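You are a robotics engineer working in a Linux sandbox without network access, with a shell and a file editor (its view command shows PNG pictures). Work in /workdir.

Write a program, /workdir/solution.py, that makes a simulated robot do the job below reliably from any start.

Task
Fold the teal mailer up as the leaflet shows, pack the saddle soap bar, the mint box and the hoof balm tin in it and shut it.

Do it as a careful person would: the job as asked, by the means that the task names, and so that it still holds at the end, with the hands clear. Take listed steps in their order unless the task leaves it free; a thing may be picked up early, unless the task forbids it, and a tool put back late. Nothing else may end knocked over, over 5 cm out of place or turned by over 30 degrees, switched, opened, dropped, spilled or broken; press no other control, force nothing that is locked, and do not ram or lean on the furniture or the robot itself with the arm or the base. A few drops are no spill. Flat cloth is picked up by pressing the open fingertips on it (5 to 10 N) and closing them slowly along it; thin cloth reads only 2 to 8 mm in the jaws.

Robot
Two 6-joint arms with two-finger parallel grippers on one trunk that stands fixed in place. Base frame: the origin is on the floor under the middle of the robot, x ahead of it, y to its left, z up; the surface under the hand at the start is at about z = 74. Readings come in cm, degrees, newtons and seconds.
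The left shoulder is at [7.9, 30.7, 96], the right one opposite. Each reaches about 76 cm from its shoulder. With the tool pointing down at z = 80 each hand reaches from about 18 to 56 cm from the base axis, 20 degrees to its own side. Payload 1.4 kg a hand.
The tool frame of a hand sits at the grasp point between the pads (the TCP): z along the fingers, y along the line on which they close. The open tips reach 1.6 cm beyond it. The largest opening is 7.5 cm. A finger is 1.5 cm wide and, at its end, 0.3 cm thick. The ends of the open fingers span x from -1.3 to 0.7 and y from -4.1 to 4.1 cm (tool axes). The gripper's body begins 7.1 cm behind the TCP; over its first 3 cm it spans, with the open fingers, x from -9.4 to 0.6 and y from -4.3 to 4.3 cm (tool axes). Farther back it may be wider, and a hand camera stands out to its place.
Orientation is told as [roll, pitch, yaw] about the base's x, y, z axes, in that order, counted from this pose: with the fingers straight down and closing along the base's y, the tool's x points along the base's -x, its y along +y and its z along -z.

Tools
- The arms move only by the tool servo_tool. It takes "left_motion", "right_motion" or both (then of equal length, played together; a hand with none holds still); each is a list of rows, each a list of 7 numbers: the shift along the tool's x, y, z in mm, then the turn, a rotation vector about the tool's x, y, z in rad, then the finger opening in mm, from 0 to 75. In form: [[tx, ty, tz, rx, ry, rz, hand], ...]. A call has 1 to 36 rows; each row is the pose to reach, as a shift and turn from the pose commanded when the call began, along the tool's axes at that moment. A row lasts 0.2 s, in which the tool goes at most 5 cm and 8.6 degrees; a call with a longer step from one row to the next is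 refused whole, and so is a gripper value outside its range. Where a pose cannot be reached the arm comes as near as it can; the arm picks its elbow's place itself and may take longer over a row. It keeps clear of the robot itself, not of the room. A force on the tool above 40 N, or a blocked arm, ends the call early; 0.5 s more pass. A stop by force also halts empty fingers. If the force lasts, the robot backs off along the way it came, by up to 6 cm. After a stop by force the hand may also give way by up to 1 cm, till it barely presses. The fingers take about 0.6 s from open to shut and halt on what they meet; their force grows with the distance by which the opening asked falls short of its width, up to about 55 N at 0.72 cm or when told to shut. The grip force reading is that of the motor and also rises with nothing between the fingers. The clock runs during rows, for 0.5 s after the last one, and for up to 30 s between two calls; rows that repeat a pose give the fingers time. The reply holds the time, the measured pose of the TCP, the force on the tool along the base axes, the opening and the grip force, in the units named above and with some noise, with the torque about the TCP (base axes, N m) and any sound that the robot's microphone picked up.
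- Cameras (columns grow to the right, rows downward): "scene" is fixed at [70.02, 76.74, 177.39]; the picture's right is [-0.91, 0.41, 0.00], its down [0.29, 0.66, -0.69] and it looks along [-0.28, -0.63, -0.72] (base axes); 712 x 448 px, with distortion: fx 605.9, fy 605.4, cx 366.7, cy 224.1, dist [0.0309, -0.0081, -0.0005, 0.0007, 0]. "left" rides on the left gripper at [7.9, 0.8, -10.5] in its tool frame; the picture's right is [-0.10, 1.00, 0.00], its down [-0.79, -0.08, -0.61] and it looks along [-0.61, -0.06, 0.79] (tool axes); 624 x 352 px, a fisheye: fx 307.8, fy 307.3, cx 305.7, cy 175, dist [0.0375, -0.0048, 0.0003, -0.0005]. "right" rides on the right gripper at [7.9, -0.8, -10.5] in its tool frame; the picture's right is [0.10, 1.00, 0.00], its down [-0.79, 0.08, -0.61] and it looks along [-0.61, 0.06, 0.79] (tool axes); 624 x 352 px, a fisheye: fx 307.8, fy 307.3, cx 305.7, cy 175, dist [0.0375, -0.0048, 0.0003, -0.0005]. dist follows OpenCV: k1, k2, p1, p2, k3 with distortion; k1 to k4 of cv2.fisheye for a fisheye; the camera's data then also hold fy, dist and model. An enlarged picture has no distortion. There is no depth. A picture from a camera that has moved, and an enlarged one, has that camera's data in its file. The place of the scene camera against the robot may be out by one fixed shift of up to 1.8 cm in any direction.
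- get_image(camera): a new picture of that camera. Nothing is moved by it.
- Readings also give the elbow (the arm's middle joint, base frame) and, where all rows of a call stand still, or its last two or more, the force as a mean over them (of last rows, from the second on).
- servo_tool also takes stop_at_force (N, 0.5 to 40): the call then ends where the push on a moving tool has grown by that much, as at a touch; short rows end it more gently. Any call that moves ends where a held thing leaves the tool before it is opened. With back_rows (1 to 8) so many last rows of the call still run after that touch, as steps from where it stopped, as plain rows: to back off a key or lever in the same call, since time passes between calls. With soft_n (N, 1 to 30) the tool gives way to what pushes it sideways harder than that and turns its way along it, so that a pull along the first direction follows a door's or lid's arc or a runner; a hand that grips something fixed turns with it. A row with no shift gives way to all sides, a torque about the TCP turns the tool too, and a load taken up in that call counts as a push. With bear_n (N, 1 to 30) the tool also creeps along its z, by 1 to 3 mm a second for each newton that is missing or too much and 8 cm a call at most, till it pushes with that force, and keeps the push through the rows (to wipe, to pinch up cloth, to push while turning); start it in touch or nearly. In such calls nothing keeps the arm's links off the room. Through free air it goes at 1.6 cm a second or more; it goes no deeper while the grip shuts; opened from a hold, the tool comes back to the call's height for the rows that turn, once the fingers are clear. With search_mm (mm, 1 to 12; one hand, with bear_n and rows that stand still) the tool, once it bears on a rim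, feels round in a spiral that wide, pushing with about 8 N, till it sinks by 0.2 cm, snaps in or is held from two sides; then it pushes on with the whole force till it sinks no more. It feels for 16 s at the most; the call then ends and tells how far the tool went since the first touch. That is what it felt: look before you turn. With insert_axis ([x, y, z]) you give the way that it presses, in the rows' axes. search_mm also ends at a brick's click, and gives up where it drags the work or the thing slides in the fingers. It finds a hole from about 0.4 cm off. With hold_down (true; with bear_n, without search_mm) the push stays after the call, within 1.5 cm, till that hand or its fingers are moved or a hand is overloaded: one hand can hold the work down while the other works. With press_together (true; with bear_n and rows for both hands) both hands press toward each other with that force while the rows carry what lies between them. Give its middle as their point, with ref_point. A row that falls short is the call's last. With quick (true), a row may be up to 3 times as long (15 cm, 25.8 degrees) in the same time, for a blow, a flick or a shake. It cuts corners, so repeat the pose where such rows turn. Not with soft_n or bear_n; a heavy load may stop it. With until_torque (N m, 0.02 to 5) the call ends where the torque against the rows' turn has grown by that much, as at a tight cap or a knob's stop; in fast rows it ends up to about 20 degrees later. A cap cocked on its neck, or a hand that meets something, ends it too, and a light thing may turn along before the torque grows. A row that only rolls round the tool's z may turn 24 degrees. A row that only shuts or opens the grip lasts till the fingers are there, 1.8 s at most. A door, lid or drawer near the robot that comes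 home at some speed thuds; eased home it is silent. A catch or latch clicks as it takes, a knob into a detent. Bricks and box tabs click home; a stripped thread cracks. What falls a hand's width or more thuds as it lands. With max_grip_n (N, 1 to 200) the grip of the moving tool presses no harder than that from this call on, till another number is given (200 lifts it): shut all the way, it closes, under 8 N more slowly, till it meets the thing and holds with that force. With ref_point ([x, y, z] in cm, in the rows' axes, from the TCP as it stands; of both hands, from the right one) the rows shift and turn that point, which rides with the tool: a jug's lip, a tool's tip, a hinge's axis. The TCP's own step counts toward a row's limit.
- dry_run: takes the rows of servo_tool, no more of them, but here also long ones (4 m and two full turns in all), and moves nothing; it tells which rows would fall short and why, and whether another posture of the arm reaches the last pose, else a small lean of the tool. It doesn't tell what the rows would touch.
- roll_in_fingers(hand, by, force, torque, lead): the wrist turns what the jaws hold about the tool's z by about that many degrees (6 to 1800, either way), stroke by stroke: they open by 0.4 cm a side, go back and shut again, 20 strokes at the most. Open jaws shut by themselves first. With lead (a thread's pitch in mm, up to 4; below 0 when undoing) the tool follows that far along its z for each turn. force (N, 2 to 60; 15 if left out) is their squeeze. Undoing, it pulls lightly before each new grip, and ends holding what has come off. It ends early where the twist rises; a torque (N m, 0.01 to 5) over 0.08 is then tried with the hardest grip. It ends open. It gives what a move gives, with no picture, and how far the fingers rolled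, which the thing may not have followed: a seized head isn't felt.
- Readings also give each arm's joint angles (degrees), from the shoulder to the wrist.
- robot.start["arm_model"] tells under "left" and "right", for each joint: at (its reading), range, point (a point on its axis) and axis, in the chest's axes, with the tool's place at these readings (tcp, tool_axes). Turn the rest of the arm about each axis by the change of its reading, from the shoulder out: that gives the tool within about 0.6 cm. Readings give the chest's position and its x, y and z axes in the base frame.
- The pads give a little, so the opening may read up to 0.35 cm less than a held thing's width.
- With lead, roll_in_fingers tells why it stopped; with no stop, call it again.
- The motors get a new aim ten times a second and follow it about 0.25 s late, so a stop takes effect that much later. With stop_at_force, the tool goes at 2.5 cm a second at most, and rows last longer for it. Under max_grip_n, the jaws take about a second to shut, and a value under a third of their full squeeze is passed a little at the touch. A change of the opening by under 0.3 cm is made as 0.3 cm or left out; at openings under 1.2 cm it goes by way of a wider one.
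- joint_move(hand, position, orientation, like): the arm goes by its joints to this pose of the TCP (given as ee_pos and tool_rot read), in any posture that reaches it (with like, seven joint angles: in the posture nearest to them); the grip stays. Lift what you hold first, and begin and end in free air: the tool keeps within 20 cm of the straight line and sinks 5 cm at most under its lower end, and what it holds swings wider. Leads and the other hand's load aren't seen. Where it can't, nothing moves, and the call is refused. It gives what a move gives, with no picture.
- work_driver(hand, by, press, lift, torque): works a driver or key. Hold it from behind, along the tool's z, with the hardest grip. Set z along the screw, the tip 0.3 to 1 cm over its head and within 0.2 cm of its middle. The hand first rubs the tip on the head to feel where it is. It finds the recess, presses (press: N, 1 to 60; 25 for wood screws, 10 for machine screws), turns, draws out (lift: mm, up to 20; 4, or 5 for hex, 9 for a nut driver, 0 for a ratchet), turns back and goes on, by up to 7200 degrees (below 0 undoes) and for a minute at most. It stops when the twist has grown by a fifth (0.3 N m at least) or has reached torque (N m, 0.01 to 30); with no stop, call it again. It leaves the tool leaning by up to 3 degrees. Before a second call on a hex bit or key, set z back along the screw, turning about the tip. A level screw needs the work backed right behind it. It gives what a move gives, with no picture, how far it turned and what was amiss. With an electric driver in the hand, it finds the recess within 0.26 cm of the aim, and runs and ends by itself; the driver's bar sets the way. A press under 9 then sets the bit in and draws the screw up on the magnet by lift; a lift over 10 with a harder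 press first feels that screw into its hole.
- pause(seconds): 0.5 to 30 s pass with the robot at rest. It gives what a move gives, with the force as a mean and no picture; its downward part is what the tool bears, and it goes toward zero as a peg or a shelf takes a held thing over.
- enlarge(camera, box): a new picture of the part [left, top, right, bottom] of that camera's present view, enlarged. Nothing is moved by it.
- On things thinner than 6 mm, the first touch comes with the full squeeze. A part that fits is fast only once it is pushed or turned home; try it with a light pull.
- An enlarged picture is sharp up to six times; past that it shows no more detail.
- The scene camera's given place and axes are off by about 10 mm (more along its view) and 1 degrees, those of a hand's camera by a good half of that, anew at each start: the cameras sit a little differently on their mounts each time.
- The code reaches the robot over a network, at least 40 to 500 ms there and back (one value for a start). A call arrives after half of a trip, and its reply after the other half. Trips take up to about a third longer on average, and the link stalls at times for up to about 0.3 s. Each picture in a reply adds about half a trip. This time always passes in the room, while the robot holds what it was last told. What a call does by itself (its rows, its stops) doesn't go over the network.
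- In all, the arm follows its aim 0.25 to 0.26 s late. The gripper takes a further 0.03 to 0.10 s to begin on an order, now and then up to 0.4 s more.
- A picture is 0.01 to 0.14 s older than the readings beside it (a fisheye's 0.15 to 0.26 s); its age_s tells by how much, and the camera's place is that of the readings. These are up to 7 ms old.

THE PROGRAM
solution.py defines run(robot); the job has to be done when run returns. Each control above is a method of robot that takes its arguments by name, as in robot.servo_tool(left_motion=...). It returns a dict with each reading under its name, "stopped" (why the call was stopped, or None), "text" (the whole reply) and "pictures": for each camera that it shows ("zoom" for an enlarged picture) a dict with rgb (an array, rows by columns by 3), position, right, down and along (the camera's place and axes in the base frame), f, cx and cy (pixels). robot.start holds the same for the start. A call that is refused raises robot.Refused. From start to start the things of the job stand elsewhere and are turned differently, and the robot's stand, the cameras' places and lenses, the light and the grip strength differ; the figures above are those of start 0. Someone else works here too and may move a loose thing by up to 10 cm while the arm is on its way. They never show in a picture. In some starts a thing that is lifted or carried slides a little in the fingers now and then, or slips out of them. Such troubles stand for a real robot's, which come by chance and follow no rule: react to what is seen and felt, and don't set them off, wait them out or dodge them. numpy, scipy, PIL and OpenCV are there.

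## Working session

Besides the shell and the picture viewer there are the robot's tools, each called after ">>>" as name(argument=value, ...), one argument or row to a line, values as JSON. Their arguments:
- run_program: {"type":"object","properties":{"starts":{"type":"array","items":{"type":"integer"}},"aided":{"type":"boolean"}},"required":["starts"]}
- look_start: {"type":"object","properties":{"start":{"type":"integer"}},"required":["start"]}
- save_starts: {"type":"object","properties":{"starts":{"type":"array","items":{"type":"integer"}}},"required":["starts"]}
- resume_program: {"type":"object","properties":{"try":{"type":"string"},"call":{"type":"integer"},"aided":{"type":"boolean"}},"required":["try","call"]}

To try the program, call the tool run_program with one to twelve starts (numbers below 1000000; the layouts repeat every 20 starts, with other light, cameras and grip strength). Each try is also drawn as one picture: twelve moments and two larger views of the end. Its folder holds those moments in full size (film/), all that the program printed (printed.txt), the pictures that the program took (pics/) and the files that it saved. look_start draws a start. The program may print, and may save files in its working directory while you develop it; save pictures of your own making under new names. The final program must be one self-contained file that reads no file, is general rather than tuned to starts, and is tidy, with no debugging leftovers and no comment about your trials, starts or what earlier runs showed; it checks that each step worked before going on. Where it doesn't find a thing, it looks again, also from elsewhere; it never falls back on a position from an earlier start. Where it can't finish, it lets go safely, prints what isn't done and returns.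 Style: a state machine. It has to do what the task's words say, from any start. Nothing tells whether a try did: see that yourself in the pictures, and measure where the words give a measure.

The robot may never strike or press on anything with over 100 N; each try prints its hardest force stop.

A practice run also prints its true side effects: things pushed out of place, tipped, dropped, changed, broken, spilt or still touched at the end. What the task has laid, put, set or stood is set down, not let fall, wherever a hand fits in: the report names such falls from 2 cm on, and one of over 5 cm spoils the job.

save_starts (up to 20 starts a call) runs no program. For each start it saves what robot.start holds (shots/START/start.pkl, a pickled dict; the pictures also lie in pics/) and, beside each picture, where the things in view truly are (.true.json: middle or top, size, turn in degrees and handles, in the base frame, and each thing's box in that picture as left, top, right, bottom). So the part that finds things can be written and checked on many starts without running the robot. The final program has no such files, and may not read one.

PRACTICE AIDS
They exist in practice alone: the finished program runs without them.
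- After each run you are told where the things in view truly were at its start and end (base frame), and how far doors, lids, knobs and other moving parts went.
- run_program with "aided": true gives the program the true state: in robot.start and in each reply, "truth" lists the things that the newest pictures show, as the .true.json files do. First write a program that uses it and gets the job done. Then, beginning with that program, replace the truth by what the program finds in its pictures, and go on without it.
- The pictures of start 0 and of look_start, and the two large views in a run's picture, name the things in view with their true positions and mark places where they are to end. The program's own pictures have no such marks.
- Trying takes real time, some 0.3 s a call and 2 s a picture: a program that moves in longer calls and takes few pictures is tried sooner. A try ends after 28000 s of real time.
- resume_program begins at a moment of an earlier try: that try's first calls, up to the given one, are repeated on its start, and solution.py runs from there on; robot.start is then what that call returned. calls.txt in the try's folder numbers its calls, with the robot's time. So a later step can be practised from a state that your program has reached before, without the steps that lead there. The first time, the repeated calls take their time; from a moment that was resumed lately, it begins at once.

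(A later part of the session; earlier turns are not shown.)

```bash
cd /workdir; cat src/a_base.py src/c_rig.py src/e_items.py
```

```text
"""Folds the teal mailer, packs the soap, the mint box and the tin in it and shuts it.

Lengths are in cm, angles in degrees, forces in N. The mailer's frame has its origin on the table
under the middle of the base, X to the right, Y toward the lid and Z up.
"""
import re
from collections import Counter, namedtuple

import cv2
import numpy as np
from scipy.optimize import least_squares
from scipy.spatial import KDTree
from scipy.spatial.transform import Rotation

TABLE = 74.0
HANDS = ('left', 'right')
SIDE = {'left': -1, 'right': 1}
OTHER = {'left': 'right', 'right': 'left'}
EX, EY, EZ = np.eye(3)


class Setback(Exception):
    """A step did not work out; it may be tried again after a new look."""


# ---------------------------------------------------------------- geometry

def vec(*values):
    return np.array(values, float)


def unit(v):
    return np.asarray(v, float) / (np.linalg.norm(v, axis=-1, keepdims=True) + 1e-12)


def sind(angle):
    return np.sin(np.radians(angle))


def cosd(angle):
    return np.cos(np.radians(angle))


def wrap(angle, period=360):
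    return (angle + period / 2) % period - period / 2


def rotvec(v):
    return Rotation.from_rotvec(v, degrees=True).as_matrix()


def logrot(R):
    return Rotation.from_matrix(R).as_rotvec(degrees=True)


def rot(axis, angle):
    return rotvec(np.multiply.outer(angle, axis))


DOWN = np.diag([-1.0, 1.0, -1.0])


def tool(yaw=0.0, lean=(0.0, 0.0)):
    """Attitude in the mailer's frame. At yaw 0 the camera is at the front and the fingers close
    along X; lean tells by how many degrees the tips then point toward X and Y."""
    return rotvec([lean[1], -lean[0], 0]) @ rot(EZ, yaw + 90) @ DOWN


# ---------------------------------------------------------------- arms

JOINT_LOW = vec(-148, -88, 2, -88, 2, -118)
JOINT_HIGH = vec(173, 118, 175, 88, 178, 118)
STIFFNESS = np.radians(vec(80, 80, 80, 10, 10, 10))     # N m per degree
DEAD_BAND = vec(0.38, 1.15, 0.87, 0.85, 0.9, 0.9)       # by so much friction holds a joint back
DROOP = vec(0, 0.1, 0.14, 0.1, 0, 0)
BACKLASH = vec(0.2, 0.12, 0.06, 0.1, 0.1, 0.08)
UPPER_ARM, FOREARM, WRIST_LINK, HAND_LINK = 26.4, vec(24.5, 0, 6), 7.4, vec(4.4, 0, 16.63)
LINK_MASSES = vec(1.3, 1.0, 0.45, 0.4, 0.6)
FLANGE = np.array([[0, 0, 1.0], [0, 1, 0], [-1, 0, 0]])
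TIP = vec(0, 0, 1.6)
HULL = np.array([(x, y, z, 0.3) for x in (-9.4, 0.6) for y in (-4.3, 4.3) for z in (-7.1, -10.1)]
                + [(7.9, 0, -10.5, 2.9), (-4.4, 0, -13, 3.1), (-4.4, 0, -16.6, 3.5)])      # balls: x, y, z, radius

Chain = namedtuple('Chain', 'tcp R origins axes')


def arm_base(side):
    return vec(6, -30 * side, 96)


def forward(side, q):
    """The tool's pose and each joint's origin and axis for angles q (..., 6)."""
    q1, q2, q3, q4, q5, q6 = np.moveaxis(np.asarray(q, float), -1, 0)
    R1 = rot(EZ, side * q1)
    R3 = R1 @ rot(EY, q2 + q3 - 90)
    R4 = R3 @ rot(EY, q4)
    R5 = R4 @ rot(EZ, -side * (q5 - 90))
    R = R5 @ rot(EX, side * q6) @ FLANGE
    shoulder = arm_base(side) + 2 * R1[..., 0]
    elbow = shoulder + UPPER_ARM * (R1 @ rot(EY, q2))[..., 2]
    knuckle = elbow + R3 @ FOREARM
    wrist = knuckle + WRIST_LINK * R4[..., 0]
    origins = [shoulder - 2 * R1[..., 0], shoulder, elbow, knuckle, wrist, wrist]
    axes = [side * R1[..., 2], R1[..., 1], R1[..., 1], R1[..., 1], -side * R4[..., 2], side * R5[..., 0]]
    return Chain(wrist + R @ HAND_LINK, R, np.stack(origins, -2), np.stack(axes, -2))


def inverse(side, tcp, R):
    """Joint angles for a pose of the tool, and their least distance from a limit (below 0: out of reach)."""
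    wrist = tcp - R @ HAND_LINK - arm_base(side)
    swing = np.degrees(np.arctan2(wrist[1], wrist[0]))
    pitch, yaw, roll = Rotation.from_matrix(rot(EZ, -swing) @ R @ FLANGE.T).as_euler('YZX', degrees=True)
    out = np.hypot(*wrist[:2]) - 2 - WRIST_LINK * cosd(pitch)
    up = wrist[2] + WRIST_LINK * sind(pitch)
    span, fore = np.hypot(out, up), np.linalg.norm(FOREARM)

    def corner(a, b, c):
        return np.degrees(np.arccos(np.clip((a * a + b * b - c * c) / (2 * a * b), -1, 1)))

    q2 = 90 - np.degrees(np.arctan2(up, out)) - corner(UPPER_ARM, span, fore)
    q3 = 180 - corner(UPPER_ARM, fore, span) + np.degrees(np.arctan2(FOREARM[2], FOREARM[0]))
    q = vec(side * swing, q2, q3, pitch - q2 - q3 + 90, 90 - side * yaw, side * roll)
    return q, min((q - JOINT_LOW).min(), (JOINT_HIGH - q).min(), 4 * (UPPER_ARM + fore - span - 0.5))


def trunk_clearance(side, q, gap):
    """How far the hand, its camera and its wrist keep from the platform and the arms' columns."""
    chain = forward(side, q)
    hull = np.vstack([HULL, [(0, y * (gap / 2 + 0.3), 1.6, 0.3) for y in (-1, 1)]])
    balls = np.vstack([chain.tcp + hull[:, :3] @ chain.R.T, chain.origins[4] - 5.8 * side * chain.axes[4]])
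    platform = np.linalg.norm(np.maximum(np.abs(balls - vec(0, 0, 80)) - vec(17.3, 43, 5), 0), axis=1)
    beside = np.hypot(balls[:, 0] - 6, np.abs(balls[:, 1]) - 30) - 6.5
    column = np.hypot(np.maximum(beside, 0), np.maximum(balls[:, 2] - 98, 0))
    return (np.minimum(platform, column) - np.r_[hull[:, 3], 3.7]).min()


def joint_torques(chain, point, force):
    """N m at each joint for a force at a point."""
    return (chain.axes * np.cross(point - chain.origins, force)).sum(-1) / 100


def weight_torques(chain):
    _, shoulder, elbow, knuckle, wrist, _ = chain.origins
    centres = [(shoulder + elbow) / 2, (elbow + knuckle) / 2, knuckle, wrist, wrist + 8 * chain.R[:, 2]]
    return sum(joint_torques(chain, centre, -9.81 * mass * EZ) * (np.arange(6) <= last)
               for centre, mass, last in zip(centres, LINK_MASSES, (1, 2, 2, 3, 5)))


class Arm:
    """What lies between an arm's readings and its true pose: joint offsets, sag and the camera's seat."""

    PRIOR = np.r_[np.zeros(6), 0, 0.1, 0.3, 0.3, 0.3, 0, np.zeros(6)]
    SPREAD = np.r_[1, 1, 1.5, 3, 3, 3, 1e-3, 0.15, 0.3, 0.5, 0.5, 1e-3, 0.4, 0.4, 0.4, 0.7, 0.7, 0.7]

    def __init__(self, hand, start):
        self.side = SIDE[hand]
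        self.errors = self.PRIOR.copy()
        chain, picture = forward(self.side, read_joints(start, hand)), start['pictures'][hand]
        self.seat = chain.R.T @ (picture['position'] - chain.tcp), chain.R.T @ picture_axes(picture)

    def deviation(self, q, lead):
        sag = self.errors[6:12] * weight_torques(forward(self.side, q))
        return self.errors[:6] + sag - BACKLASH * lead / DEAD_BAND

    def camera(self, q_true):
        chain = forward(self.side, q_true)
        position, axes = self.seat[0] + self.errors[12:15], self.seat[1] @ rotvec(self.errors[15:])
        return chain.tcp + chain.R @ position, chain.R @ axes


def read_joints(reply, hand):
    return np.array(reply[hand + '_joint angles'], float)[[0, 1, 3, 4, 5, 6]]


def picture_axes(picture):
    return Rotation.from_matrix(np.stack([picture[k] for k in ('right', 'down', 'along')], 1)).as_matrix()




# ---------------------------------------------------------------- motion

Pose = namedtuple('Pose', 'tip R gap push at', defaults=(0.0, np.zeros(3), TIP))
Pose.__doc__ = """Place of the point between the fingertips, attitude, opening, and the push on the work
with the point of the tool where it acts."""

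ROW_SHIFT, ROW_TURN, ROWS_IN_CALL = 4.8, 8.2, 36


def between(a, b, part):
    R = rotvec(part * logrot(b.R @ a.R.T)) @ a.R
    return Pose(a.tip + part * (b.tip - a.tip), R, *(x + part * (y - x) for x, y in zip(a[2:], b[2:])))


def turn_between(a, b):
    return np.linalg.norm(logrot(a @ b.T))


def read_pose(reply, hand, gap):
    R = Rotation.from_euler('xyz', reply[hand + '_tool_rot'], degrees=True).as_matrix() @ DOWN
    return Pose(vec(*reply[hand + '_ee_pos']), R, gap)


class Hand(Arm):
    """Turns wanted poses and pushes into aims for the soft, sticky joints."""

    def __init__(self, hand, start):
        super().__init__(hand, start)
        self.name = hand
        self.take_over(start, min(start[hand + '_finger_gap'], 7.5))

    def take_over(self, reply, gap):
        """Goes on from where the arm is read to be, as at the start and after a stop."""
        self.aim, self.lead = read_pose(reply, self.name, gap), np.zeros(6)
        self.recalibrated(reply)

    def recalibrated(self, reply):
        self.pose = self.measured(reply)._replace(gap=self.aim.gap)
        self.q = self.joints(self.pose)[0]

    def measured(self, reply):
        q = read_joints(reply, self.name)
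        chain = forward(self.side, q + self.deviation(q, self.lead))
        return Pose(chain.tcp + chain.R @ TIP, chain.R, reply[self.name + '_finger_gap'])

    def joints(self, pose):
        return inverse(self.side, pose.tip - pose.R @ TIP, pose.R)

    def ease(self, *poses):
        """How easily all these poses are taken up; below 0, one is out of reach or too near the trunk."""
        solutions = [(*self.joints(pose), pose.gap) for pose in poses]
        return min(min(margin - 4, 5 * (trunk_clearance(self.side, q, gap) - 0.7)) for q, margin, gap in solutions)

    def sweep(self, pose):
        """A path to the pose that turns each joint evenly, and so stays within its range."""
        chains = forward(self.side, np.linspace(self.q, self.joints(pose)[0], 9)[1:-1])
        gaps = np.linspace(self.pose.gap, pose.gap, 9)[1:-1]
        return [Pose(tcp + R @ TIP, R, gap) for tcp, R, gap in zip(chains.tcp, chains.R, gaps)] + [pose]

    def aim_at(self, pose):
        """The pose of the TCP to ask for, so that the tool takes up this pose and pushes as it tells."""
        q = self.joints(pose)[0]
        self.lead = np.clip(self.lead + 6 * (q - self.q), -DEAD_BAND, DEAD_BAND)
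        self.q, self.pose = q, pose
        chain = forward(self.side, q)
        give = joint_torques(chain, chain.tcp + chain.R @ pose.at, pose.push) / STIFFNESS
        q = np.clip(q - self.deviation(q, self.lead) + self.lead - DROOP + give, JOINT_LOW, JOINT_HIGH)
        return Pose(*forward(self.side, q)[:2], pose.gap)

    def row(self, aim):
        shift, turn = self.aim.R.T @ (aim.tip - self.aim.tip), logrot(self.aim.R.T @ aim.R)
        return [*map(float, np.r_[10 * shift, np.radians(turn), np.clip(10 * aim.gap, 0, 75)])]


class Rig:
    """Both arms and their cameras."""

    def __init__(self, robot):
        self.robot, self.reply = robot, robot.start
        self.hands = {hand: Hand(hand, robot.start) for hand in HANDS}
        self.clicks, self.laden, self.adrift = 0, None, False

    def move(self, paths, speed=2.5, turn=5.0, rest=0, **options):
        """Takes each hand through its poses, in straight lines and in step with the other hand.
        speed and turn are per row of 0.2 s; rest rows at the end let the arm catch up."""
        legs = max(map(len, paths.values()))
        paths = {hand: [self.hands[hand].pose, *path] + path[-1:] * (legs - len(path)) for hand, path in paths.items()}
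        steps = {hand: [] for hand in paths}
        for leg in range(legs):
            ends = {hand: path[leg:leg + 2] for hand, path in paths.items()}
            count = int(np.ceil(max(max(np.linalg.norm(b.tip - a.tip) / speed, turn_between(a.R, b.R) / turn,
                                        np.linalg.norm(b.push - a.push) / 2.5, abs(b.gap - a.gap) / speed / 2, 0.5)
                                    for a, b in ends.values())))
            for hand, (a, b) in ends.items():
                steps[hand] += [between(a, b, (i + 1) / count) for i in range(count)]
        self.play({hand: poses + poses[-1:] * rest for hand, poses in steps.items()}, **options)

    def play(self, steps, **options):
        if any(self.hands[hand].joints(pose)[1] < -1 for hand, poses in steps.items() for pose in poses):
            raise Setback('a pose is out of reach')
        aims = [{hand: self.hands[hand].aim_at(pose) for hand, pose in zip(steps, poses)}
                for poses in zip(*steps.values())]
        while aims:
            aims = self.send(aims, options)

    def send(self, aims, options):
        """Sends as many of the aims as fit into one call and gives those that are still to go."""
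        before = {hand: arm.aim for hand, arm in self.hands.items()}
        rows, last = [], before
        for aim in aims:
            count = 1 + int(max(max(np.linalg.norm(pose.tip - last[hand].tip) / ROW_SHIFT,
                                    turn_between(pose.R, last[hand].R) / ROW_TURN) for hand, pose in aim.items()))
            rows += [{hand: between(last[hand], pose, (i + 1) / count) for hand, pose in aim.items()}
                     for i in range(count)]
            last = aim
        sent = rows[:ROWS_IN_CALL]
        self.note(self.robot.servo_tool(**options, **{hand + '_motion': [self.hands[hand].row(row[hand]) for row in sent]
                                                      for hand in sent[0]}))
        for hand, aim in sent[-1].items():
            self.hands[hand].aim = aim
        trouble = self.reply['stopped'] or ('short by' in self.reply['text'] and 'an arm fell short')
        if not trouble:
            return rows[ROWS_IN_CALL:]
        self.adrift = not self.reply['stopped']
        row = re.search(r'row (\d+)', trouble)
        if row and 'left the tool' in trouble and not self.laden:
            for hand, arm in self.hands.items():
                arm.aim = read_pose(self.reply, hand, arm.aim.gap)
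            return [{**before, **aim} for aim in rows[min(int(row[1]), len(sent)) - 1:]]
        for arm in self.hands.values():
            arm.take_over(self.reply, arm.aim.gap)
        raise Setback(trouble)

    def note(self, reply):
        self.reply = reply
        self.clicks += 'click' in reply['text'].lower()

    def regain(self):
        """After a row fell short the commanded pose is unknown; a move by joints sets it anew."""
        for hand, arm in self.hands.items():
            orientation = Rotation.from_matrix(arm.aim.R @ DOWN).as_euler('xyz', degrees=True)
            self.note(self.robot.joint_move(hand=hand, position=arm.aim.tip.tolist(), orientation=orientation.tolist(),
                                            like=self.reply[hand + '_joint angles']))
        self.adrift = False

    def wait(self, seconds=0.5):
        self.note(self.robot.pause(seconds=seconds))

    def at(self, hand):
        return self.hands[hand].measured(self.reply)

    def view(self, hand, picture=None):
        picture = picture or self.robot.get_image(camera=hand)['pictures'][hand]
        arm = self.hands[hand]
        R = picture_axes(picture) @ arm.seat[1].T
        q = inverse(arm.side, picture['position'] - R @ arm.seat[0], R)[0]
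        return View(hand, picture, q, arm.lead, arm.camera(q + arm.deviation(q, arm.lead)))


# ---------------------------------------------------------------- carrying

GRIP_FORCE = 10
GRIP_HEIGHT = 0.6       # of the fingertips above what the thing lies on
LEANS = (12, 20, 28, 35)
Grasp = namedtuple('Grasp', 'hand heading lean')


def over(centre, heading, lean, height, gap, back=0.0):
    """The pose at a thing that lies along heading, with the tips leaning that way; back is along the fingers."""
    R = rot(EZ, heading - 90) @ tool(0, (0, lean))
    return Pose(vec(*centre[:2], TABLE + height) - back * R[:, 2], R, gap)


def bearing(hand, point):
    """The direction from the arm's foot to the point."""
    x, y, _ = (point - arm_base(SIDE[hand])).T
    return np.degrees(np.arctan2(y, x))


def hand_for(point):
    return 'left' if point[1] > 0 else 'right'


def footprint(item, centre, heading):
    """Points all over a thing that lies there."""
    grid = np.array([(x * item.length, y * item.width, 0) for x in np.linspace(-0.5, 0.5, 5) for y in (-0.5, 0, 0.5)])
    return centre[..., None, :] + grid @ rot(EZ, -heading)


def card_clearance(mailer, poses):
    """How far the gripper's body and its camera keep from the mailer in these poses."""
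    rim = mailer.place(RIM_PANEL[::4], RIM_POINT[::4])
    balls = np.array([pose.tip + (HULL[:, :3] - TIP) @ pose.R.T for pose in poses])
    return (np.linalg.norm(balls[..., None, :] - rim, axis=-1).min(-1) - HULL[:, 3]).min()


class Carrier:
    """Takes the loose things up, carries them and sets them down."""

    def __init__(self, rig):
        self.rig = rig

    def travel(self, hand, pose, height):
        """Goes to the pose by way of the point above it at that height."""
        high = pose._replace(tip=vec(*pose.tip[:2], max(TABLE + height, pose.tip[2])))
        self.rig.move({hand: self.rig.hands[hand].sweep(high) + [pose]}, speed=3.5, turn=7, rest=4)

    def plan_grasp(self, item, spot, mailer, leans):
        hand = hand_for(spot.centre)
        outward = bearing(hand, spot.centre)
        headings = outward + np.arange(-90, 91, 30) if item.length == item.width else spot.heading + vec(0, 180)

        def merit(grasp):
            poses = [over(spot.centre, *grasp[1:], GRIP_HEIGHT + rise, 7.5, back) for rise, back in ((0, 0), (0, 8), (4, 0), (5, 8))]
            ease = min(self.rig.hands[hand].ease(*poses), 4 * (card_clearance(mailer, poses) - 1))
            return min(ease, 12) - grasp.lean / 10 - abs(wrap(grasp.heading - outward)) / 90 if ease > 0 else -np.inf

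        best = max((Grasp(hand, heading, lean) for heading in headings for lean in leans), key=merit)
        return best if np.isfinite(merit(best)) else None

    def hover(self, grasp, spot):
        self.travel(grasp.hand, over(spot.centre, *grasp[1:], GRIP_HEIGHT, 7.5, 8), 13)

    def reach_round(self, grasp, spot):
        self.rig.move({grasp.hand: [over(spot.centre, *grasp[1:], GRIP_HEIGHT, 7.5, back) for back in (2.5, 1.5, 0.9, 0.4, 0)]},
                      speed=1.4, rest=3)

    def back_off(self, hand):
        pose = self.rig.hands[hand].pose
        self.rig.move({hand: [pose._replace(tip=pose.tip + 7 * EZ)]}, rest=3)

    def take(self, item, grasp, spot):
        """Grips the thing and lifts it a little."""
        def pose(gap, rise=0.0):
            return over(spot.centre, *grasp[1:], GRIP_HEIGHT + rise, gap)

        self.rig.move({grasp.hand: [pose(item.width + 2.2)]}, speed=1.4)
        self.rig.move({grasp.hand: [pose(0)]}, speed=4, rest=3, max_grip_n=GRIP_FORCE)
        self.rig.laden = grasp.hand
        self.check_hold(item, grasp.hand)
        self.rig.move({grasp.hand: [pose(0, 2)]}, speed=1.2)
        self.check_hold(item, grasp.hand)

    def check_hold(self, item, hand):
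        if not -0.7 < self.rig.at(hand).gap - item.width < 0.5:
            raise Setback(f'the {item.name} is not in the fingers')

    def set_down(self, item, grasp, centre, floor=0.0, slide=NO_PUSH):
        """Lowers the thing at centre, slides it on by so much, and lets go."""
        def pose(gap, rise=0.0, back=0.0, slid=1):
            return over(centre + slid * slide, *grasp[1:], floor + GRIP_HEIGHT + rise, gap, back)

        self.check_hold(item, grasp.hand)
        self.rig.move({grasp.hand: [pose(0, 2.5, slid=0), pose(0, 0.7, slid=0), pose(0, 0.4), pose(0),
                                    pose(0)._replace(push=-1.5 * EZ)]}, speed=1, rest=2)
        self.rig.laden = None
        self.rig.move({grasp.hand: [pose(item.width + 0.9)]}, speed=4, rest=3)
        self.rig.move({grasp.hand: [pose(item.width + 0.9, 2.5), pose(item.width + 0.9, 2.5, 6)]}, speed=1.5, rest=4)

    def put_aside(self, hand):
        """Lowers what the hand may still hold till it lies on something, and lets go."""
        pose = self.rig.hands[hand].pose
        self.rig.laden = None
        if self.rig.at(hand).gap > 1:
            self.rig.move({hand: [pose._replace(tip=vec(*pose.tip[:2], TABLE + GRIP_HEIGHT))]}, speed=1, rest=2)

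    def fetch(self, item, spot, goal, mailer):
        """Slides a thing that can't be gripped where it lies toward goal, under a fingertip."""
        hand, way = hand_for(spot.centre), goal - spot.centre
        start = vec(*spot.centre[:2], TABLE + item.height)
        way = unit(way * vec(1, 1, 0)) * min(np.linalg.norm(way), 12)

        def poses(R):
            return [Pose(start + 5 * EZ, R), Pose(start + EZ, R), Pose(start, R, 0, -4 * EZ),
                    *(Pose(start + part * way, R, 0, 1.5 * unit(way) - 4 * EZ) for part in (0.05, 1)),
                    Pose(start + way, R), Pose(start + way + 6 * EZ, R)]

        R = max((rot(EZ, bearing(hand, start) - 90) @ tool(yaw, (0, lean))
                 for lean in (15, 30, 0, 45, -15) for yaw in (0, 60, -60, 90, -90)),
                key=lambda R: min(self.rig.hands[hand].ease(*poses(R)), 4 * (card_clearance(mailer, poses(R)) - 1), 12))
        self.travel(hand, poses(R)[0], 13)
        self.rig.move({hand: poses(R)[1:]}, speed=0.8)
        return spot._replace(centre=spot.centre + way)
```

```bash
cd /workdir; cat src/d_moves.py
```

```text
# ---------------------------------------------------------------- strokes

NO_PUSH = np.zeros(3)
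OUTER_PAD = vec(0, -3.75, 1.6)
CORNER = vec(0.7, 0, 1.6)
SQUARE = Mailer({'x': 38.5, 'y': 0, 'yaw': -90})
STRADDLE = tool(90, (-30, 0))
HELD_SLOPE = 80     # of the lid while a hand holds it
SET_TIME = 7        # s for which a crease is held bent, so that it springs back less


def swing(out, up, angle):
    """A flap's direction and its normal, once it is turned by angle from out toward up."""
    return cosd(angle) * out + sind(angle) * up, cosd(angle) * up - sind(angle) * out


def steps(first, last, step):
    return np.linspace(first, last, 1 + int(np.ceil(abs(last - first) / step)))


class Moves:
    """The strokes that fold the card. Their poses are told in the mailer's frame as for the right hand,
    by the place of the tool's point that does the work, and are mirrored for the left hand."""

    def __init__(self, rig, mailer):
        self.rig, self.mailer = rig, mailer

    def placed(self, hand, pose, mailer=None):
        mailer, side = mailer or self.mailer, SIDE[hand]
        mirror, at = vec(side, 1, 1), pose.at * vec(1, side, 1)
        R = mailer.R @ (mirror[:, None] * pose.R * vec(1, side, 1))
        return Pose(mailer.world(mirror * pose.tip) - R @ (at - TIP), R, pose.gap, mailer.R @ (mirror * pose.push), at)

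    def go(self, hand, *poses, **options):
        self.rig.move({hand: [self.placed(hand, pose) for pose in poses]}, **options)

    def where(self, hand):
        pose = self.rig.at(hand)
        return self.mailer.local(pose.tip + pose.R @ (self.rig.hands[hand].pose.at - TIP)) * vec(SIDE[hand], 1, 1)

    def shut(self, hand, force=200):
        """Shuts the jaws where they are and gives the width that they hold."""
        self.rig.move({hand: [self.rig.hands[hand].pose._replace(gap=0)]}, speed=4, rest=3, max_grip_n=force)
        return self.rig.at(hand).gap

    def pinch(self, hand, what):
        """Shuts the jaws on one layer of card, once the hand has got to where it was sent."""
        if np.linalg.norm(self.rig.at(hand).tip - self.rig.hands[hand].pose.tip) > 1.8 or not 0.05 < self.shut(hand) < 0.7:
            raise Setback(f'the {what} is not in the fingers')

    def hold(self, hand, x, y, force=22, above=5, lean=(-38, 0), brace=0.0):
        """Presses the fingertips on card that lies flat; brace is the share that pushes toward the other hand."""
        def pose(z, push=0):
            return Pose(vec(x, y, z), tool(90, lean), 0, -push * vec(brace, 0, 1))

        self.go(hand, pose(above), pose(2))
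        self.go(hand, pose(0.5), pose(0.5), pose(0.4, force), speed=0.5, rest=1)

    def clasp(self, hand, x=4.0, force=18, height=1.8, opening=5.5):
        """Pinches the front wall, which holds it upright, and presses the mailer down by it."""
        def pose(away, gap, push=0):
            return Pose(vec(x, -HALF_DEPTH, height) - away * STRADDLE[:, 2], STRADDLE, gap, -push * EZ)

        self.go(hand, pose(9, opening))
        self.go(hand, pose(0, opening), pose(0, 2), speed=1.2)
        self.pinch(hand, 'front wall')
        self.go(hand, pose(0, 0, force), rest=1)

    def tilt(self, hand, angle=5):
        """Rolls the clasped mailer toward this hand, so that its far side flap lifts; gives the pose before."""
        before, turn = self.rig.hands[hand].pose, rot(self.mailer.R[:, 1], SIDE[hand] * angle)
        pivot = self.mailer.world(SIDE[hand] * HALF_WIDTH * EX)
        self.rig.move({hand: [before._replace(push=NO_PUSH), Pose(pivot + turn @ (before.tip - pivot), turn @ before.R)]},
                      turn=2, rest=1)
        return before

    def unclasp(self, hand):
        pose = self.rig.hands[hand].pose._replace(push=NO_PUSH)
        free = pose._replace(gap=5)
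        self.rig.move({hand: [pose, free, free, free._replace(tip=free.tip - 9 * free.R[:, 2])]}, speed=1.5)

    def let_go(self, hand, rise=5):
        pose = self.rig.hands[hand].pose._replace(push=NO_PUSH)
        self.rig.move({hand: [pose, pose._replace(tip=pose.tip + rise * EZ)]})

    def drag(self, goal, spots):
        """Slides the mailer to goal under both hands' fingertips, each on the handiest of the spots on its side."""
        way = [self.mailer.toward(goal, part) for part in np.linspace(0, 1, 5)]

        def press(hand, spot, mailer, z=CARD, force=0, pull=NO_PUSH):
            R = self.placed(hand, Pose(EX, tool(80, (-24, 4))), SQUARE).R
            return Pose(mailer.world(vec(SIDE[hand] * spot[0], spot[1], z)), R, 0, pull - force * EZ)

        def handiness(hand, spot):
            poses = [press(hand, spot, mailer) for mailer in way]
            return min(self.rig.hands[hand].ease(*poses), 25, *(2 * (-SIDE[hand] * pose.tip[1]) + 10 for pose in poses))

        chosen = {hand: max(spots, key=lambda spot: handiness(hand, spot)) for hand in HANDS}

        def run(*stages, **options):
            self.rig.move({hand: [press(hand, spot, *stage) for stage in stages] for hand, spot in chosen.items()},
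                          **options)

        def pulled(hand, spot):
            pull = 3 * unit(press(hand, spot, way[-1]).tip - press(hand, spot, way[0]).tip)
            return [press(hand, spot, mailer, CARD, 5, pull) for mailer in way]

        def lags(mailer):
            return np.array([press(hand, spot, mailer).tip - self.rig.at(hand).tip for hand, spot in chosen.items()]) * vec(1, 1, 0)

        run((way[0], 14), (way[0], 5), (way[0], 2.5), speed=3)
        run((way[0], CARD), (way[0], CARD, 5), speed=0.6, rest=1)
        landing = lags(way[0])
        self.rig.move({hand: pulled(hand, spot) for hand, spot in chosen.items()}, speed=0.7, turn=2, rest=2)
        for _ in range(3):
            left = np.clip(lags(way[-1]) - landing, -1.2, 1.2)
            if np.abs(left).max() > 0.35:
                self.rig.move({hand: [arm.pose._replace(tip=arm.pose.tip + lag)]
                               for (hand, arm), lag in zip(self.rig.hands.items(), left)}, speed=0.4, rest=2)
        self.mailer = way[-1]
        run((way[-1], CARD), (way[-1], 12), speed=2)

    def drag_by_wall(self, hand, goal):
        """Slides the mailer to goal by its front wall."""
        self.clasp(hand, force=2, height=3, opening=4)
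        held = self.rig.hands[hand].pose
        tip, R = self.mailer.local(held.tip), self.mailer.R.T @ held.R
        way = [self.mailer.toward(goal, part) for part in np.linspace(0, 1, 5)]
        self.rig.move({hand: [held._replace(tip=mailer.world(tip), R=mailer.R @ R) for mailer in way]},
                      speed=0.7, turn=2, rest=2)
        self.mailer = way[-1]
        self.unclasp(hand)

    def scoop(self, hand, hinge, length, lean, peak, press=7):
        """Presses a pad against a flat flap's cut edge and carries that edge up along its arc."""
        def pose(place, push=NO_PUSH):
            return Pose(place, tool(0, lean), 3.5, push, TIP - 1.75 * EY)

        def arc(angle):
            push = -press * swing(EX, EZ, angle / 2)[0] + min(angle / 6, 1.5) * EZ
            return pose(hinge + length * swing(EX, EZ, angle)[0], push)

        landing = hinge + (length + 0.7) * EX
        self.go(hand, pose(landing + 3 * EZ))
        self.go(hand, pose(landing + EZ), pose(landing + 0.2 * EZ), pose(landing + 0.2 * EZ, -3 * EZ),
                speed=0.6, rest=2)
        hinge = hinge + self.where(hand)[2] * EZ
        self.go(hand, pose(arc(0).tip, -2 * EX - 3 * EZ), pose(arc(0).tip, -press * EX - 3 * EZ), arc(0), speed=0.3)
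        for angle in steps(16, peak + 26, 5):
            self.go(hand, arc(angle), speed=0.3, rest=1)
            out, _, up = self.where(hand) - hinge
            if up > length * sind(peak) or np.hypot(out, up) < length - 2:
                break
        self.go(hand, pose(arc(peak).tip), pose(landing + 0.7 * EX + up * EZ), speed=1)
        return np.hypot(out, up) > length - 2

    def scoop_wing(self, hand):
        return self.scoop(hand, vec(WING_HINGE, 17.2, 0), WING_END - WING_HINGE, (-10, 15), 24)

    @staticmethod
    def shovel(hinge, angle, push=0.0, x=6.8):
        """The lower pad under the lid, which is raised by angle about the crease at Y = hinge."""
        along, normal = swing(EY, EZ, angle)
        R = rot(EX, angle / 3) @ rot(EZ, -12) @ tool(0, (-70 - min(angle / 6, 5), 0))
        return Pose(vec(x, hinge, 0.3) + (13.3 - hinge) * along, R, 7.5, push * normal, OUTER_PAD)

    def slide_under_lid(self, hand):
        start, end = self.shovel(0, 0, x=14.5), self.shovel(0, 0, x=6.5)
        self.go(hand, Pose(vec(18, 13, 6), tool(0, (-35, 15)), 7.5), start._replace(tip=start.tip + vec(1, 0, 4)))
        self.go(hand, start, start._replace(push=-EZ), speed=1, rest=1)
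        self.go(hand, end._replace(push=-EZ - 2 * EX), speed=0.7, rest=1)

    def tip_base(self, hand):
        """With the front wall held down, raises all the rest and so breaks the front crease."""
        self.go(hand, *(self.shovel(-HALF_DEPTH, angle, min(angle / 4, 2)) for angle in steps(0, 56, 4)),
                speed=1.4, rest=2)
        self.go(hand, *(self.shovel(-HALF_DEPTH, angle) for angle in steps(56, 0, 7)), speed=2.4)

    def raise_back_wall(self, hand):
        self.go(hand, *(self.shovel(HALF_DEPTH, angle, min(angle / 2, 3.5)) for angle in steps(0, 74, 5)),
                speed=0.8, rest=2)
        self.go(hand, *(self.shovel(HALF_DEPTH, angle) for angle in steps(70, 25, 15)),
                self.shovel(HALF_DEPTH, 25, x=17), speed=1.8)

    def bend_back_wall(self, hand, press=15):
        """Takes the raised lid in the jaws and carries it forward and down, upright as it is. That sets the
        back wall upright and leaves the lid leaning back, out of the way."""
        def pose(wall, lid, gap, push=NO_PUSH, away=0.0):
            R = rot(EX, max(lid, 70) - 90) @ tool(90, (-64, 0))
            foot, up = vec(6.8, HALF_DEPTH, CARD / 2), swing(EY, EZ, wall)[0]
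            tip = foot + HEIGHT * up + 3.7 * swing(EY, EZ, lid)[0] + max(gap - CARD, 0) / 2 * R[:, 1] - away * R[:, 2]
            return Pose(foot + 4 * up, R, gap, push, TIP + R.T @ (foot + 4 * up - tip))

        def carry(wall, force):
            return pose(wall, 75, 0, force * swing(EY, EZ, wall + 15)[1])

        start = min(self.mailer['back'] + self.mailer['lid'] / 4, 76) - 16
        self.go(hand, self.shovel(HALF_DEPTH, start, x=17))
        self.go(hand, self.shovel(HALF_DEPTH, start), speed=1.5)
        self.go(hand, *(self.shovel(HALF_DEPTH, angle, 2.5) for angle in steps(start + 6, 76, 6)), speed=1, rest=1)
        self.go(hand, pose(82, 82, 7.5, -EY), pose(82, 82, 2, -EY), speed=1.2, rest=1)
        self.pinch(hand, 'lid')
        self.go(hand, *(carry(wall, 7) for wall in steps(95, 140, 7)), carry(148, press), speed=0.5, rest=1)
        self.rig.wait(SET_TIME)
        self.go(hand, *(carry(wall, 0) for wall in steps(145, 100, 15)), speed=1)
        self.go(hand, pose(100, 75, 1)._replace(gap=7.5), rest=1)
        self.go(hand, pose(100, 82, 1, away=9)._replace(gap=7.5), speed=2)

    def right_back_wall(self, hand):
        """Pushes the back wall upright again after the ears have tipped it out."""
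        def pose(angle, push=0.0, away=0.0):
            along, normal = swing(EY, EZ, angle)
            place = vec(7.5 + away, HALF_DEPTH, CARD / 2) + 4 * along - 0.8 * normal
            return Pose(place, tool(0, (-70, 0)), 0, push * normal)

        start = self.mailer['back'] - 15
        self.go(hand, pose(start, 0, 9), pose(start))
        self.go(hand, pose(85, 1), pose(99, 2), speed=0.8, rest=2)
        self.go(hand, pose(70), pose(70, 0, 9), speed=1.5)

    def bend_front_wall(self, hand, press=12):
        """Takes the raised edge on the finger's side, then bends the wall over with the tip till it has set."""
        hinge, rest = vec(3, -HALF_DEPTH, CARD / 2), min(self.mailer['front'], 70)

        def pose(angle, push=5.2):
            along, normal = swing(-EY, EZ, angle)
            if angle < 80:
                place, push = hinge + (FRONT_END - HALF_DEPTH) * along - vec(0, 0.65, 2), 0.6 * push * EY
            else:
                place = hinge + 4.6 * along - np.interp(angle, (100, 150), (0.5, 0.25)) * normal
                push = push * swing(-EY, EZ, angle - 10)[1]
            return Pose(np.maximum(place, vec(-99, -99, 0.7)), tool(90, (-38, 8)), 0, push)

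        first, last = pose(rest, 0), pose(72, 0)
        self.go(hand, first._replace(tip=first.tip + vec(0, -1.2, 2.5)), speed=1.5)
        self.go(hand, first._replace(tip=first.tip - 1.2 * EY), speed=0.5, rest=1)
        self.go(hand, first, *map(pose, steps(rest, 140, 6)), speed=0.7, rest=2)
        self.go(hand, pose(149, press), speed=0.7)
        self.rig.wait(SET_TIME)
        self.go(hand, *(pose(angle, 0) for angle in steps(146, 72, 12)), last._replace(tip=last.tip + 6 * EZ),
                speed=1.2)

    def fold_ear(self, hand, wall):
        """Circles the ear's hinge with the fingertip, low down, where the push tips the wall least."""
        back = 1 if wall == 'back' else -1
        up, inward = swing(back * EY, EZ, self.mailer[wall])
        hinge = vec(EAR_HINGE, back * HALF_DEPTH, CARD / 2) + 2.0 * up
        rest = min(self.mailer[f'{hand} {wall} ear'], 40)

        def pose(angle, push=0.0, away=0.0):
            along, normal = swing(EX, inward, angle)
            R = rot(EZ, -np.interp(angle, (40, 130), (0, 20 + 20 * back))) @ tool(0, (-61, 0))
            radius = np.interp(angle, (0, 40, 110, 150), (3.2, 2.4, 2.4, 3.1))
            return Pose(hinge + radius * along - 0.6 * normal - away * R[:, 2], R, 0, push * normal)

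        behind = pose(rest - 35)
        behind = behind._replace(tip=behind.tip + (min(rest, 0) / 25 - 0.6 - 0.6 * back) * inward)
        self.go(hand, behind._replace(tip=behind.tip - 7 * behind.R[:, 2]))
        self.go(hand, behind, speed=1.5, rest=1)
        self.go(hand, *(pose(angle, np.interp(angle, (30, 110), (0.8, 1.7))) for angle in steps(rest - 10, 160 + 8 * back, 12)),
                speed=0.8)
        self.rig.wait(SET_TIME / 2)
        self.go(hand, *map(pose, steps(150, 65, 20)), pose(65, 0, 8), speed=1.5)

    @staticmethod
    def side_wall(outer, inner, reach):
        """The point on the inner wall's underside at reach from its hinge, and the way into the card there,
        with the outer wall at the angle outer and the inner one at the angle inner to the table."""
        along, normal = swing(EX, EZ, inner)
        corner = (vec(HALF_WIDTH, 0, CARD / 2) + (TOP_HINGE - HALF_WIDTH) * swing(EX, EZ, outer)[0]
                  + (INNER_HINGE - TOP_HINGE) * swing(EX, EZ, max(0.72 * outer + 0.28 * inner, min(inner - 50, 180)))[0])
        return corner + reach * along - CARD / 2 * normal, normal

    def raise_side(self, hand):
        """Slides the lower finger under the side flap while the other hand tilts the mailer, and stands it up."""
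        def pose(outer, inner, push=0.0, away=0.0):
            place, normal = self.side_wall(outer, inner, 2.5)
            R = rot(EY, 68) @ tool(0, (0, 20))
            return Pose(np.maximum(place + vec(away, 0, 0), vec(-99, -99, 0.5)), R, 7.5, push * normal, OUTER_PAD)

        start = pose(0, 0, away=5)
        self.go(hand, start._replace(tip=start.tip + 4 * EZ))
        self.go(hand, start, speed=1.2)
        level = self.tilt(OTHER[hand])
        self.go(hand, pose(0, 0), speed=1, rest=1)
        self.rig.move({OTHER[hand]: [level._replace(push=NO_PUSH), level]})
        self.go(hand, *(pose(angle, 1.1 * angle, min(angle / 10, 1.2)) for angle in steps(5, 90, 8)), speed=1.1, rest=2)
        self.go(hand, pose(90, 120, 1.5), speed=1.1, rest=2)
        self.go(hand, pose(90, 100), pose(70, 80), pose(45, 55), pose(45, 55, away=5), speed=2)

    def roll_side(self, hand):
        """One fingertip leads the inner wall over and down while the other holds the outer wall up."""
        def pose(outer, inner, load=1.0, away=0.0):
            place = self.side_wall(outer, inner, np.interp(inner, (130, 170, 215, 240), (2.2, 1.5, 1.5, 2.3)))[0]
            lean = min((270 - inner) / 2, 60)
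            gap = (HALF_WIDTH + CARD / 2 - place[0]) / cosd(lean) if inner >= 150 else 3.4
            push = vec(np.interp(inner, (85, 115, 150, 180), (-1.3, -3.3, -1.8, 0.7)), 0,
                       np.interp(inner, (100, 120, 155, 225, 245), (0, -1.7, -5.5, -6, 0)))
            return Pose(place + away * EX, rot(EY, lean) @ tool(0, (0, 20)), gap, load * push, TIP + gap / 2 * EY)

        self.go(hand, pose(48, 60, 0, 4), rest=1)
        self.go(hand, pose(48, 60, 0), pose(70, 85), pose(89, 110), speed=1.2, rest=2)
        self.go(hand, *(pose(90, inner) for inner in steps(118, 235, 8)), speed=0.6, turn=4, rest=1)
        return self.where(hand)[0] < EAR_HINGE - 0.6

    def pinch_side(self, inner, lean, reach=4.6, squeeze=0.0, press=0.0):
        """The side wall between the fingers, with the inner fingertip low and the outer finger on its ridge."""
        place, across = self.side_wall(90, inner, reach)[0], swing(EX, EZ, lean)[0]
        ridge = vec(HALF_WIDTH + CARD / 2, 0, HEIGHT + CARD / 2)
        gap = max((ridge - place) @ across, (ridge - place)[0] / cosd(lean))
        return Pose(place + gap / 2 * across, rot(EY, -lean) @ tool(0, (0, 20)), gap - squeeze, -press * EZ)

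    def lock_side(self, hand, press=11, lean=16):
        """Lifts the inner wall's tab along the floor as the jaws close, then draws it down into its slot."""
        self.go(hand, self.pinch_side(238, -8, 3), self.pinch_side(240, 5, 4), self.pinch_side(243, lean),
                speed=0.6, turn=4, rest=1)
        self.go(hand, self.pinch_side(250, lean), *(self.pinch_side(inner, lean, squeeze=0.2, press=3) for inner in (258, 270)),
                speed=0.4, rest=2)
        self.go(hand, self.pinch_side(270, 0, squeeze=press / 55, press=press), turn=3, rest=4)

    def press_ridge(self, hand):
        """Presses on a rolled side wall, harder step by step, till its tab clicks home."""
        def pose(z, push=0):
            return Pose(vec(8.6, 0, HEIGHT + z), tool(90, (4, 10)), 0, -push * EZ)

        clicks = self.rig.clicks
        self.go(hand, pose(5), rest=1)
        self.go(hand, pose(1), pose(0.3), speed=0.8)
        for push in (6, 12, 17, 22):
            self.go(hand, pose(0.3, push), speed=0.8, rest=3)
            if self.rig.clicks > clicks or self.where(hand)[2] < HEIGHT - 1.2:
                break
        self.let_go(hand)

    def on_lid(self, x, reach, ahead=0.0):
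        """The point at reach from the lid's hinge and so far ahead of its inner face."""
        up, inward = swing(EY, EZ, self.mailer['back'] + self.mailer['lid'])
        hinge = vec(x, HALF_DEPTH, CARD / 2) + HEIGHT * swing(EY, EZ, self.mailer['back'])[0]
        return hinge + reach * up + ahead * inward

    def lid_turn(self, more=0.0):
        """The turn from an upright lid to the lid as it leans."""
        return rot(EX, self.mailer['back'] + self.mailer['lid'] - 90 + more)

    def holding_lid(self, slope, gap=0.0, ahead=0.0, push=0.0, press=0.0, away=0.0):
        """The fingers astride the open lid's side, with the lid at that slope."""
        R = rot(EX, max(slope, HELD_SLOPE) - 90) @ tool(90, (-66, 0))
        along, normal = swing(EY, EZ, slope)
        return Pose(self.on_lid(6.6, 0) + 5.2 * along + ahead * normal - away * R[:, 2], R, gap, push * normal - press * along)

    def clasp_lid(self, hand):
        """Takes the open lid between the fingers from the side and holds it nearly upright."""
        start = min(self.mailer['back'] + self.mailer['lid'], HELD_SLOPE)
        self.go(hand, self.holding_lid(start, 7.5, away=10))
        self.go(hand, self.holding_lid(start, 7.5), speed=1.5)
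        self.go(hand, *(self.holding_lid(slope, 4, 1.8, 2.5) for slope in steps(start, HELD_SLOPE + 8, 8)),
                self.holding_lid(HELD_SLOPE, 2), speed=1)
        self.pinch(hand, 'lid')
        self.mailer = self.mailer.but({'lid': HELD_SLOPE - self.mailer['back']})

    def stand_lid(self, hand):
        """Presses the mailer down by the clasped lid and bends that past the upright, so that it stays standing."""
        self.go(hand, self.holding_lid(HELD_SLOPE, press=6), self.holding_lid(100, push=1, press=6), speed=0.6, turn=4, rest=8)
        self.go(hand, self.holding_lid(88, press=3), self.holding_lid(88), speed=0.8, turn=4)

    def circle(self, hand, pose, hinge, axis, angle, peak, force, **options):
        """Leads a flap round its hinge along pose(angle, push). Each step starts from where the flap is felt
        to be, and the push grows where it lags. Gives the angle that it reached."""
        for _ in range(12):
            goal = min(angle + 30, peak + 4)
            self.go(hand, pose((angle + goal) / 2, force), pose(goal, force), speed=1.2, turn=6, rest=1, **options)
            wanted, found = (np.cross(axis, place - hinge) for place in (pose(goal, force).tip, self.where(hand)))
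            lag = np.degrees(np.arctan2(np.cross(found, wanted) @ axis, found @ wanted))
            angle, force = goal - lag, np.clip(force + 0.13 * lag, 1, 13)
            if angle > peak - 5:
                break
        return angle

    def fold_tuck(self, hand, peak):
        """The rear finger's pad leads the tuck flap over, then its tip bends it on and down. The other hand
        holds the lid, which still gives a little."""
        hinge, slope = self.on_lid(0.5, LID_LENGTH), self.mailer['back'] + self.mailer['lid']

        def pose(angle, push=0.0, behind=0.0, away=0.0):
            along, normal = swing(EY, EZ, slope + angle)
            R = rot(EX, np.clip(slope + angle, 85, 158) - 90) @ tool(90, (-45, 0))
            place = hinge + 3.5 * along - (behind + CARD / 2) * normal + 0.16 * push * normal[1] * EY - away * R[:, 2]
            return Pose(place, R, 4.5, push * normal, CORNER - 2.25 * EY)

        rest = min(self.mailer['tuck'], 70)
        self.go(hand, pose(rest, 0, 2.1, 7))
        self.go(hand, pose(rest, 0, 2.1), speed=1.5, rest=1)
        self.go(hand, pose(rest), *(pose(angle, 5) for angle in steps(rest + 12, 85, 10)), speed=0.5, turn=4)
        self.circle(hand, pose, hinge, EX, 85, peak, 5)
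        self.rig.wait(SET_TIME)
        self.go(hand, *map(pose, steps(peak - 10, 82, 15)), pose(82, 0, 1.5), pose(82, 0, 1.5, 7), speed=1.5)

    def fold_wing(self, hand, give, peak):
        """Circles the wing's hinge with the fingertip; at the end the lid gives way by so much."""
        turn = self.lid_turn()

        def pose(angle, push=0.0, away=0.0):
            along, normal = swing(EX, -turn[:, 1], angle)
            R = rot(turn[:, 2], -np.interp(angle, (40, 130), (8, 42))) @ tool(0, (-72, 0))
            place = self.on_lid(WING_HINGE, 5.2, -np.interp(angle, (110, 160), (0, give))) + 4 * along - 0.15 * normal
            return Pose(place - away * R[:, 2], R, 0, push * normal, CORNER)

        rest = min(self.mailer[f'{hand} wing'], 50)
        self.go(hand, pose(rest - 30, away=7))
        self.go(hand, pose(rest - 30), speed=1.5, rest=1)
        self.circle(hand, pose, self.on_lid(WING_HINGE, 5.2), -turn[:, 2], rest - 5, peak, 2.2)
        self.rig.wait(SET_TIME / 2)
        self.go(hand, *map(pose, steps(peak - 10, 65, 20)), pose(65, 0, 8), speed=1.5)

    def ease_wing(self, hand):
        """Closes the jaws loosely round a wing that leans in, and so sets it square: else it would land on the goods."""
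        def pose(x, gap, away=0.0):
            R = tool(0, (0, 66))
            return Pose(self.on_lid(x, 5, 3.8) - away * R[:, 2], R, gap)

        self.go(hand, Pose(vec(14, -6, 16), tool(20, (-10, 45)), 4.5), pose(7.5, 4.5, 5))
        self.go(hand, pose(7.5, 4.5), speed=1.2, rest=1)
        self.go(hand, pose(WING_HINGE + 0.55, 0.9), speed=0.3, rest=3)
        self.go(hand, pose(WING_HINGE + 0.3, 3.5), speed=0.6, rest=1)
        self.go(hand, pose(WING_HINGE + 0.3, 3.5, 5), Pose(vec(14, -6, 16), tool(20, (-10, 45)), 4.5), speed=2)

    @staticmethod
    def on_closing_lid(opening, back_from_edge=0.0):
        """A point on the lid's middle line, with the lid at that angle above the rim."""
        return vec(0.5, HALF_DEPTH, HEIGHT + CARD / 2) + (LID_LENGTH - back_from_edge) * swing(-EY, EZ, opening)[0]

    def opening(self):
        """The lid's angle above the rim."""
        return 180 - self.mailer['back'] - self.mailer['lid']

    def take_lid(self, hand):
        """One fingertip bends the tuck flap well in and draws the lid over; then the jaws pinch the two."""
        def pose(opening, tuck, gap, push=NO_PUSH, rise=0.0):
            opening = min(opening, self.opening())
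            along, normal = swing(EY, EZ, 180 - opening + tuck)
            place = self.on_closing_lid(opening) + 3.4 * along - 0.15 * normal + rise * EZ
            R = rot(EX, np.interp(opening, (35, 60, 70, 100), (25, 0, 0, 8))) @ tool(90, (-35, 0))
            return Pose(place, R, gap, push, CORNER + gap / 2 * EY)

        tuck = self.mailer['tuck']
        self.go(hand, pose(180, tuck, 6, rise=3))
        self.go(hand, pose(180, tuck, 6, rise=0.6), pose(180, tuck, 6, -1.5 * EZ), speed=0.8, rest=1)
        self.go(hand, pose(92, 103, 5.5, -3 * EZ), pose(80, 118, 5, vec(0, 0.5, -4)),
                pose(64, 124, 3.7, vec(0, 0.5, -4.5)), speed=0.4, rest=1)
        self.go(hand, pose(63, 134, 2.8, -4.5 * EZ), speed=0.3, rest=2)

    def pressing_lid(self, opening, force, lean=-8, gap=5):
        """The rear finger on the lid."""
        place = self.on_closing_lid(opening, 3.3) + 0.15 * EZ
        return Pose(place, rot(EX, lean) @ tool(90, (-35, 0)), gap, -force * EZ, CORNER - gap / 2 * EY)

    def lower_lid(self, hand):
        """Carries the pinched tuck flap in behind the front wall, and leaves the lid under the rear finger."""
        def pinch(opening):
            R = rot(EX, 65 - opening) @ tool(90, (-35, 0))
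            place = self.on_closing_lid(opening) + 3.15 * swing(EY, EZ, -opening - 23)[0]
            return Pose(place, R, 2.8, -4.5 * EZ, CORNER)

        self.go(hand, *map(pinch, steps(min(self.opening(), 60), 24, 6)), speed=0.4, turn=2.5, rest=1)
        self.go(hand, self.pressing_lid(23, 4, 36, 3.4), self.pressing_lid(21, 4, 15, 4.5), self.pressing_lid(17, 4),
                speed=0.5, turn=4)

    def press_lid(self, hand, force):
        self.go(hand, self.pressing_lid(8, 5), self.pressing_lid(0, 8), self.pressing_lid(0, force), speed=0.4)
        self.rig.wait(SET_TIME)
        self.let_go(hand)
```

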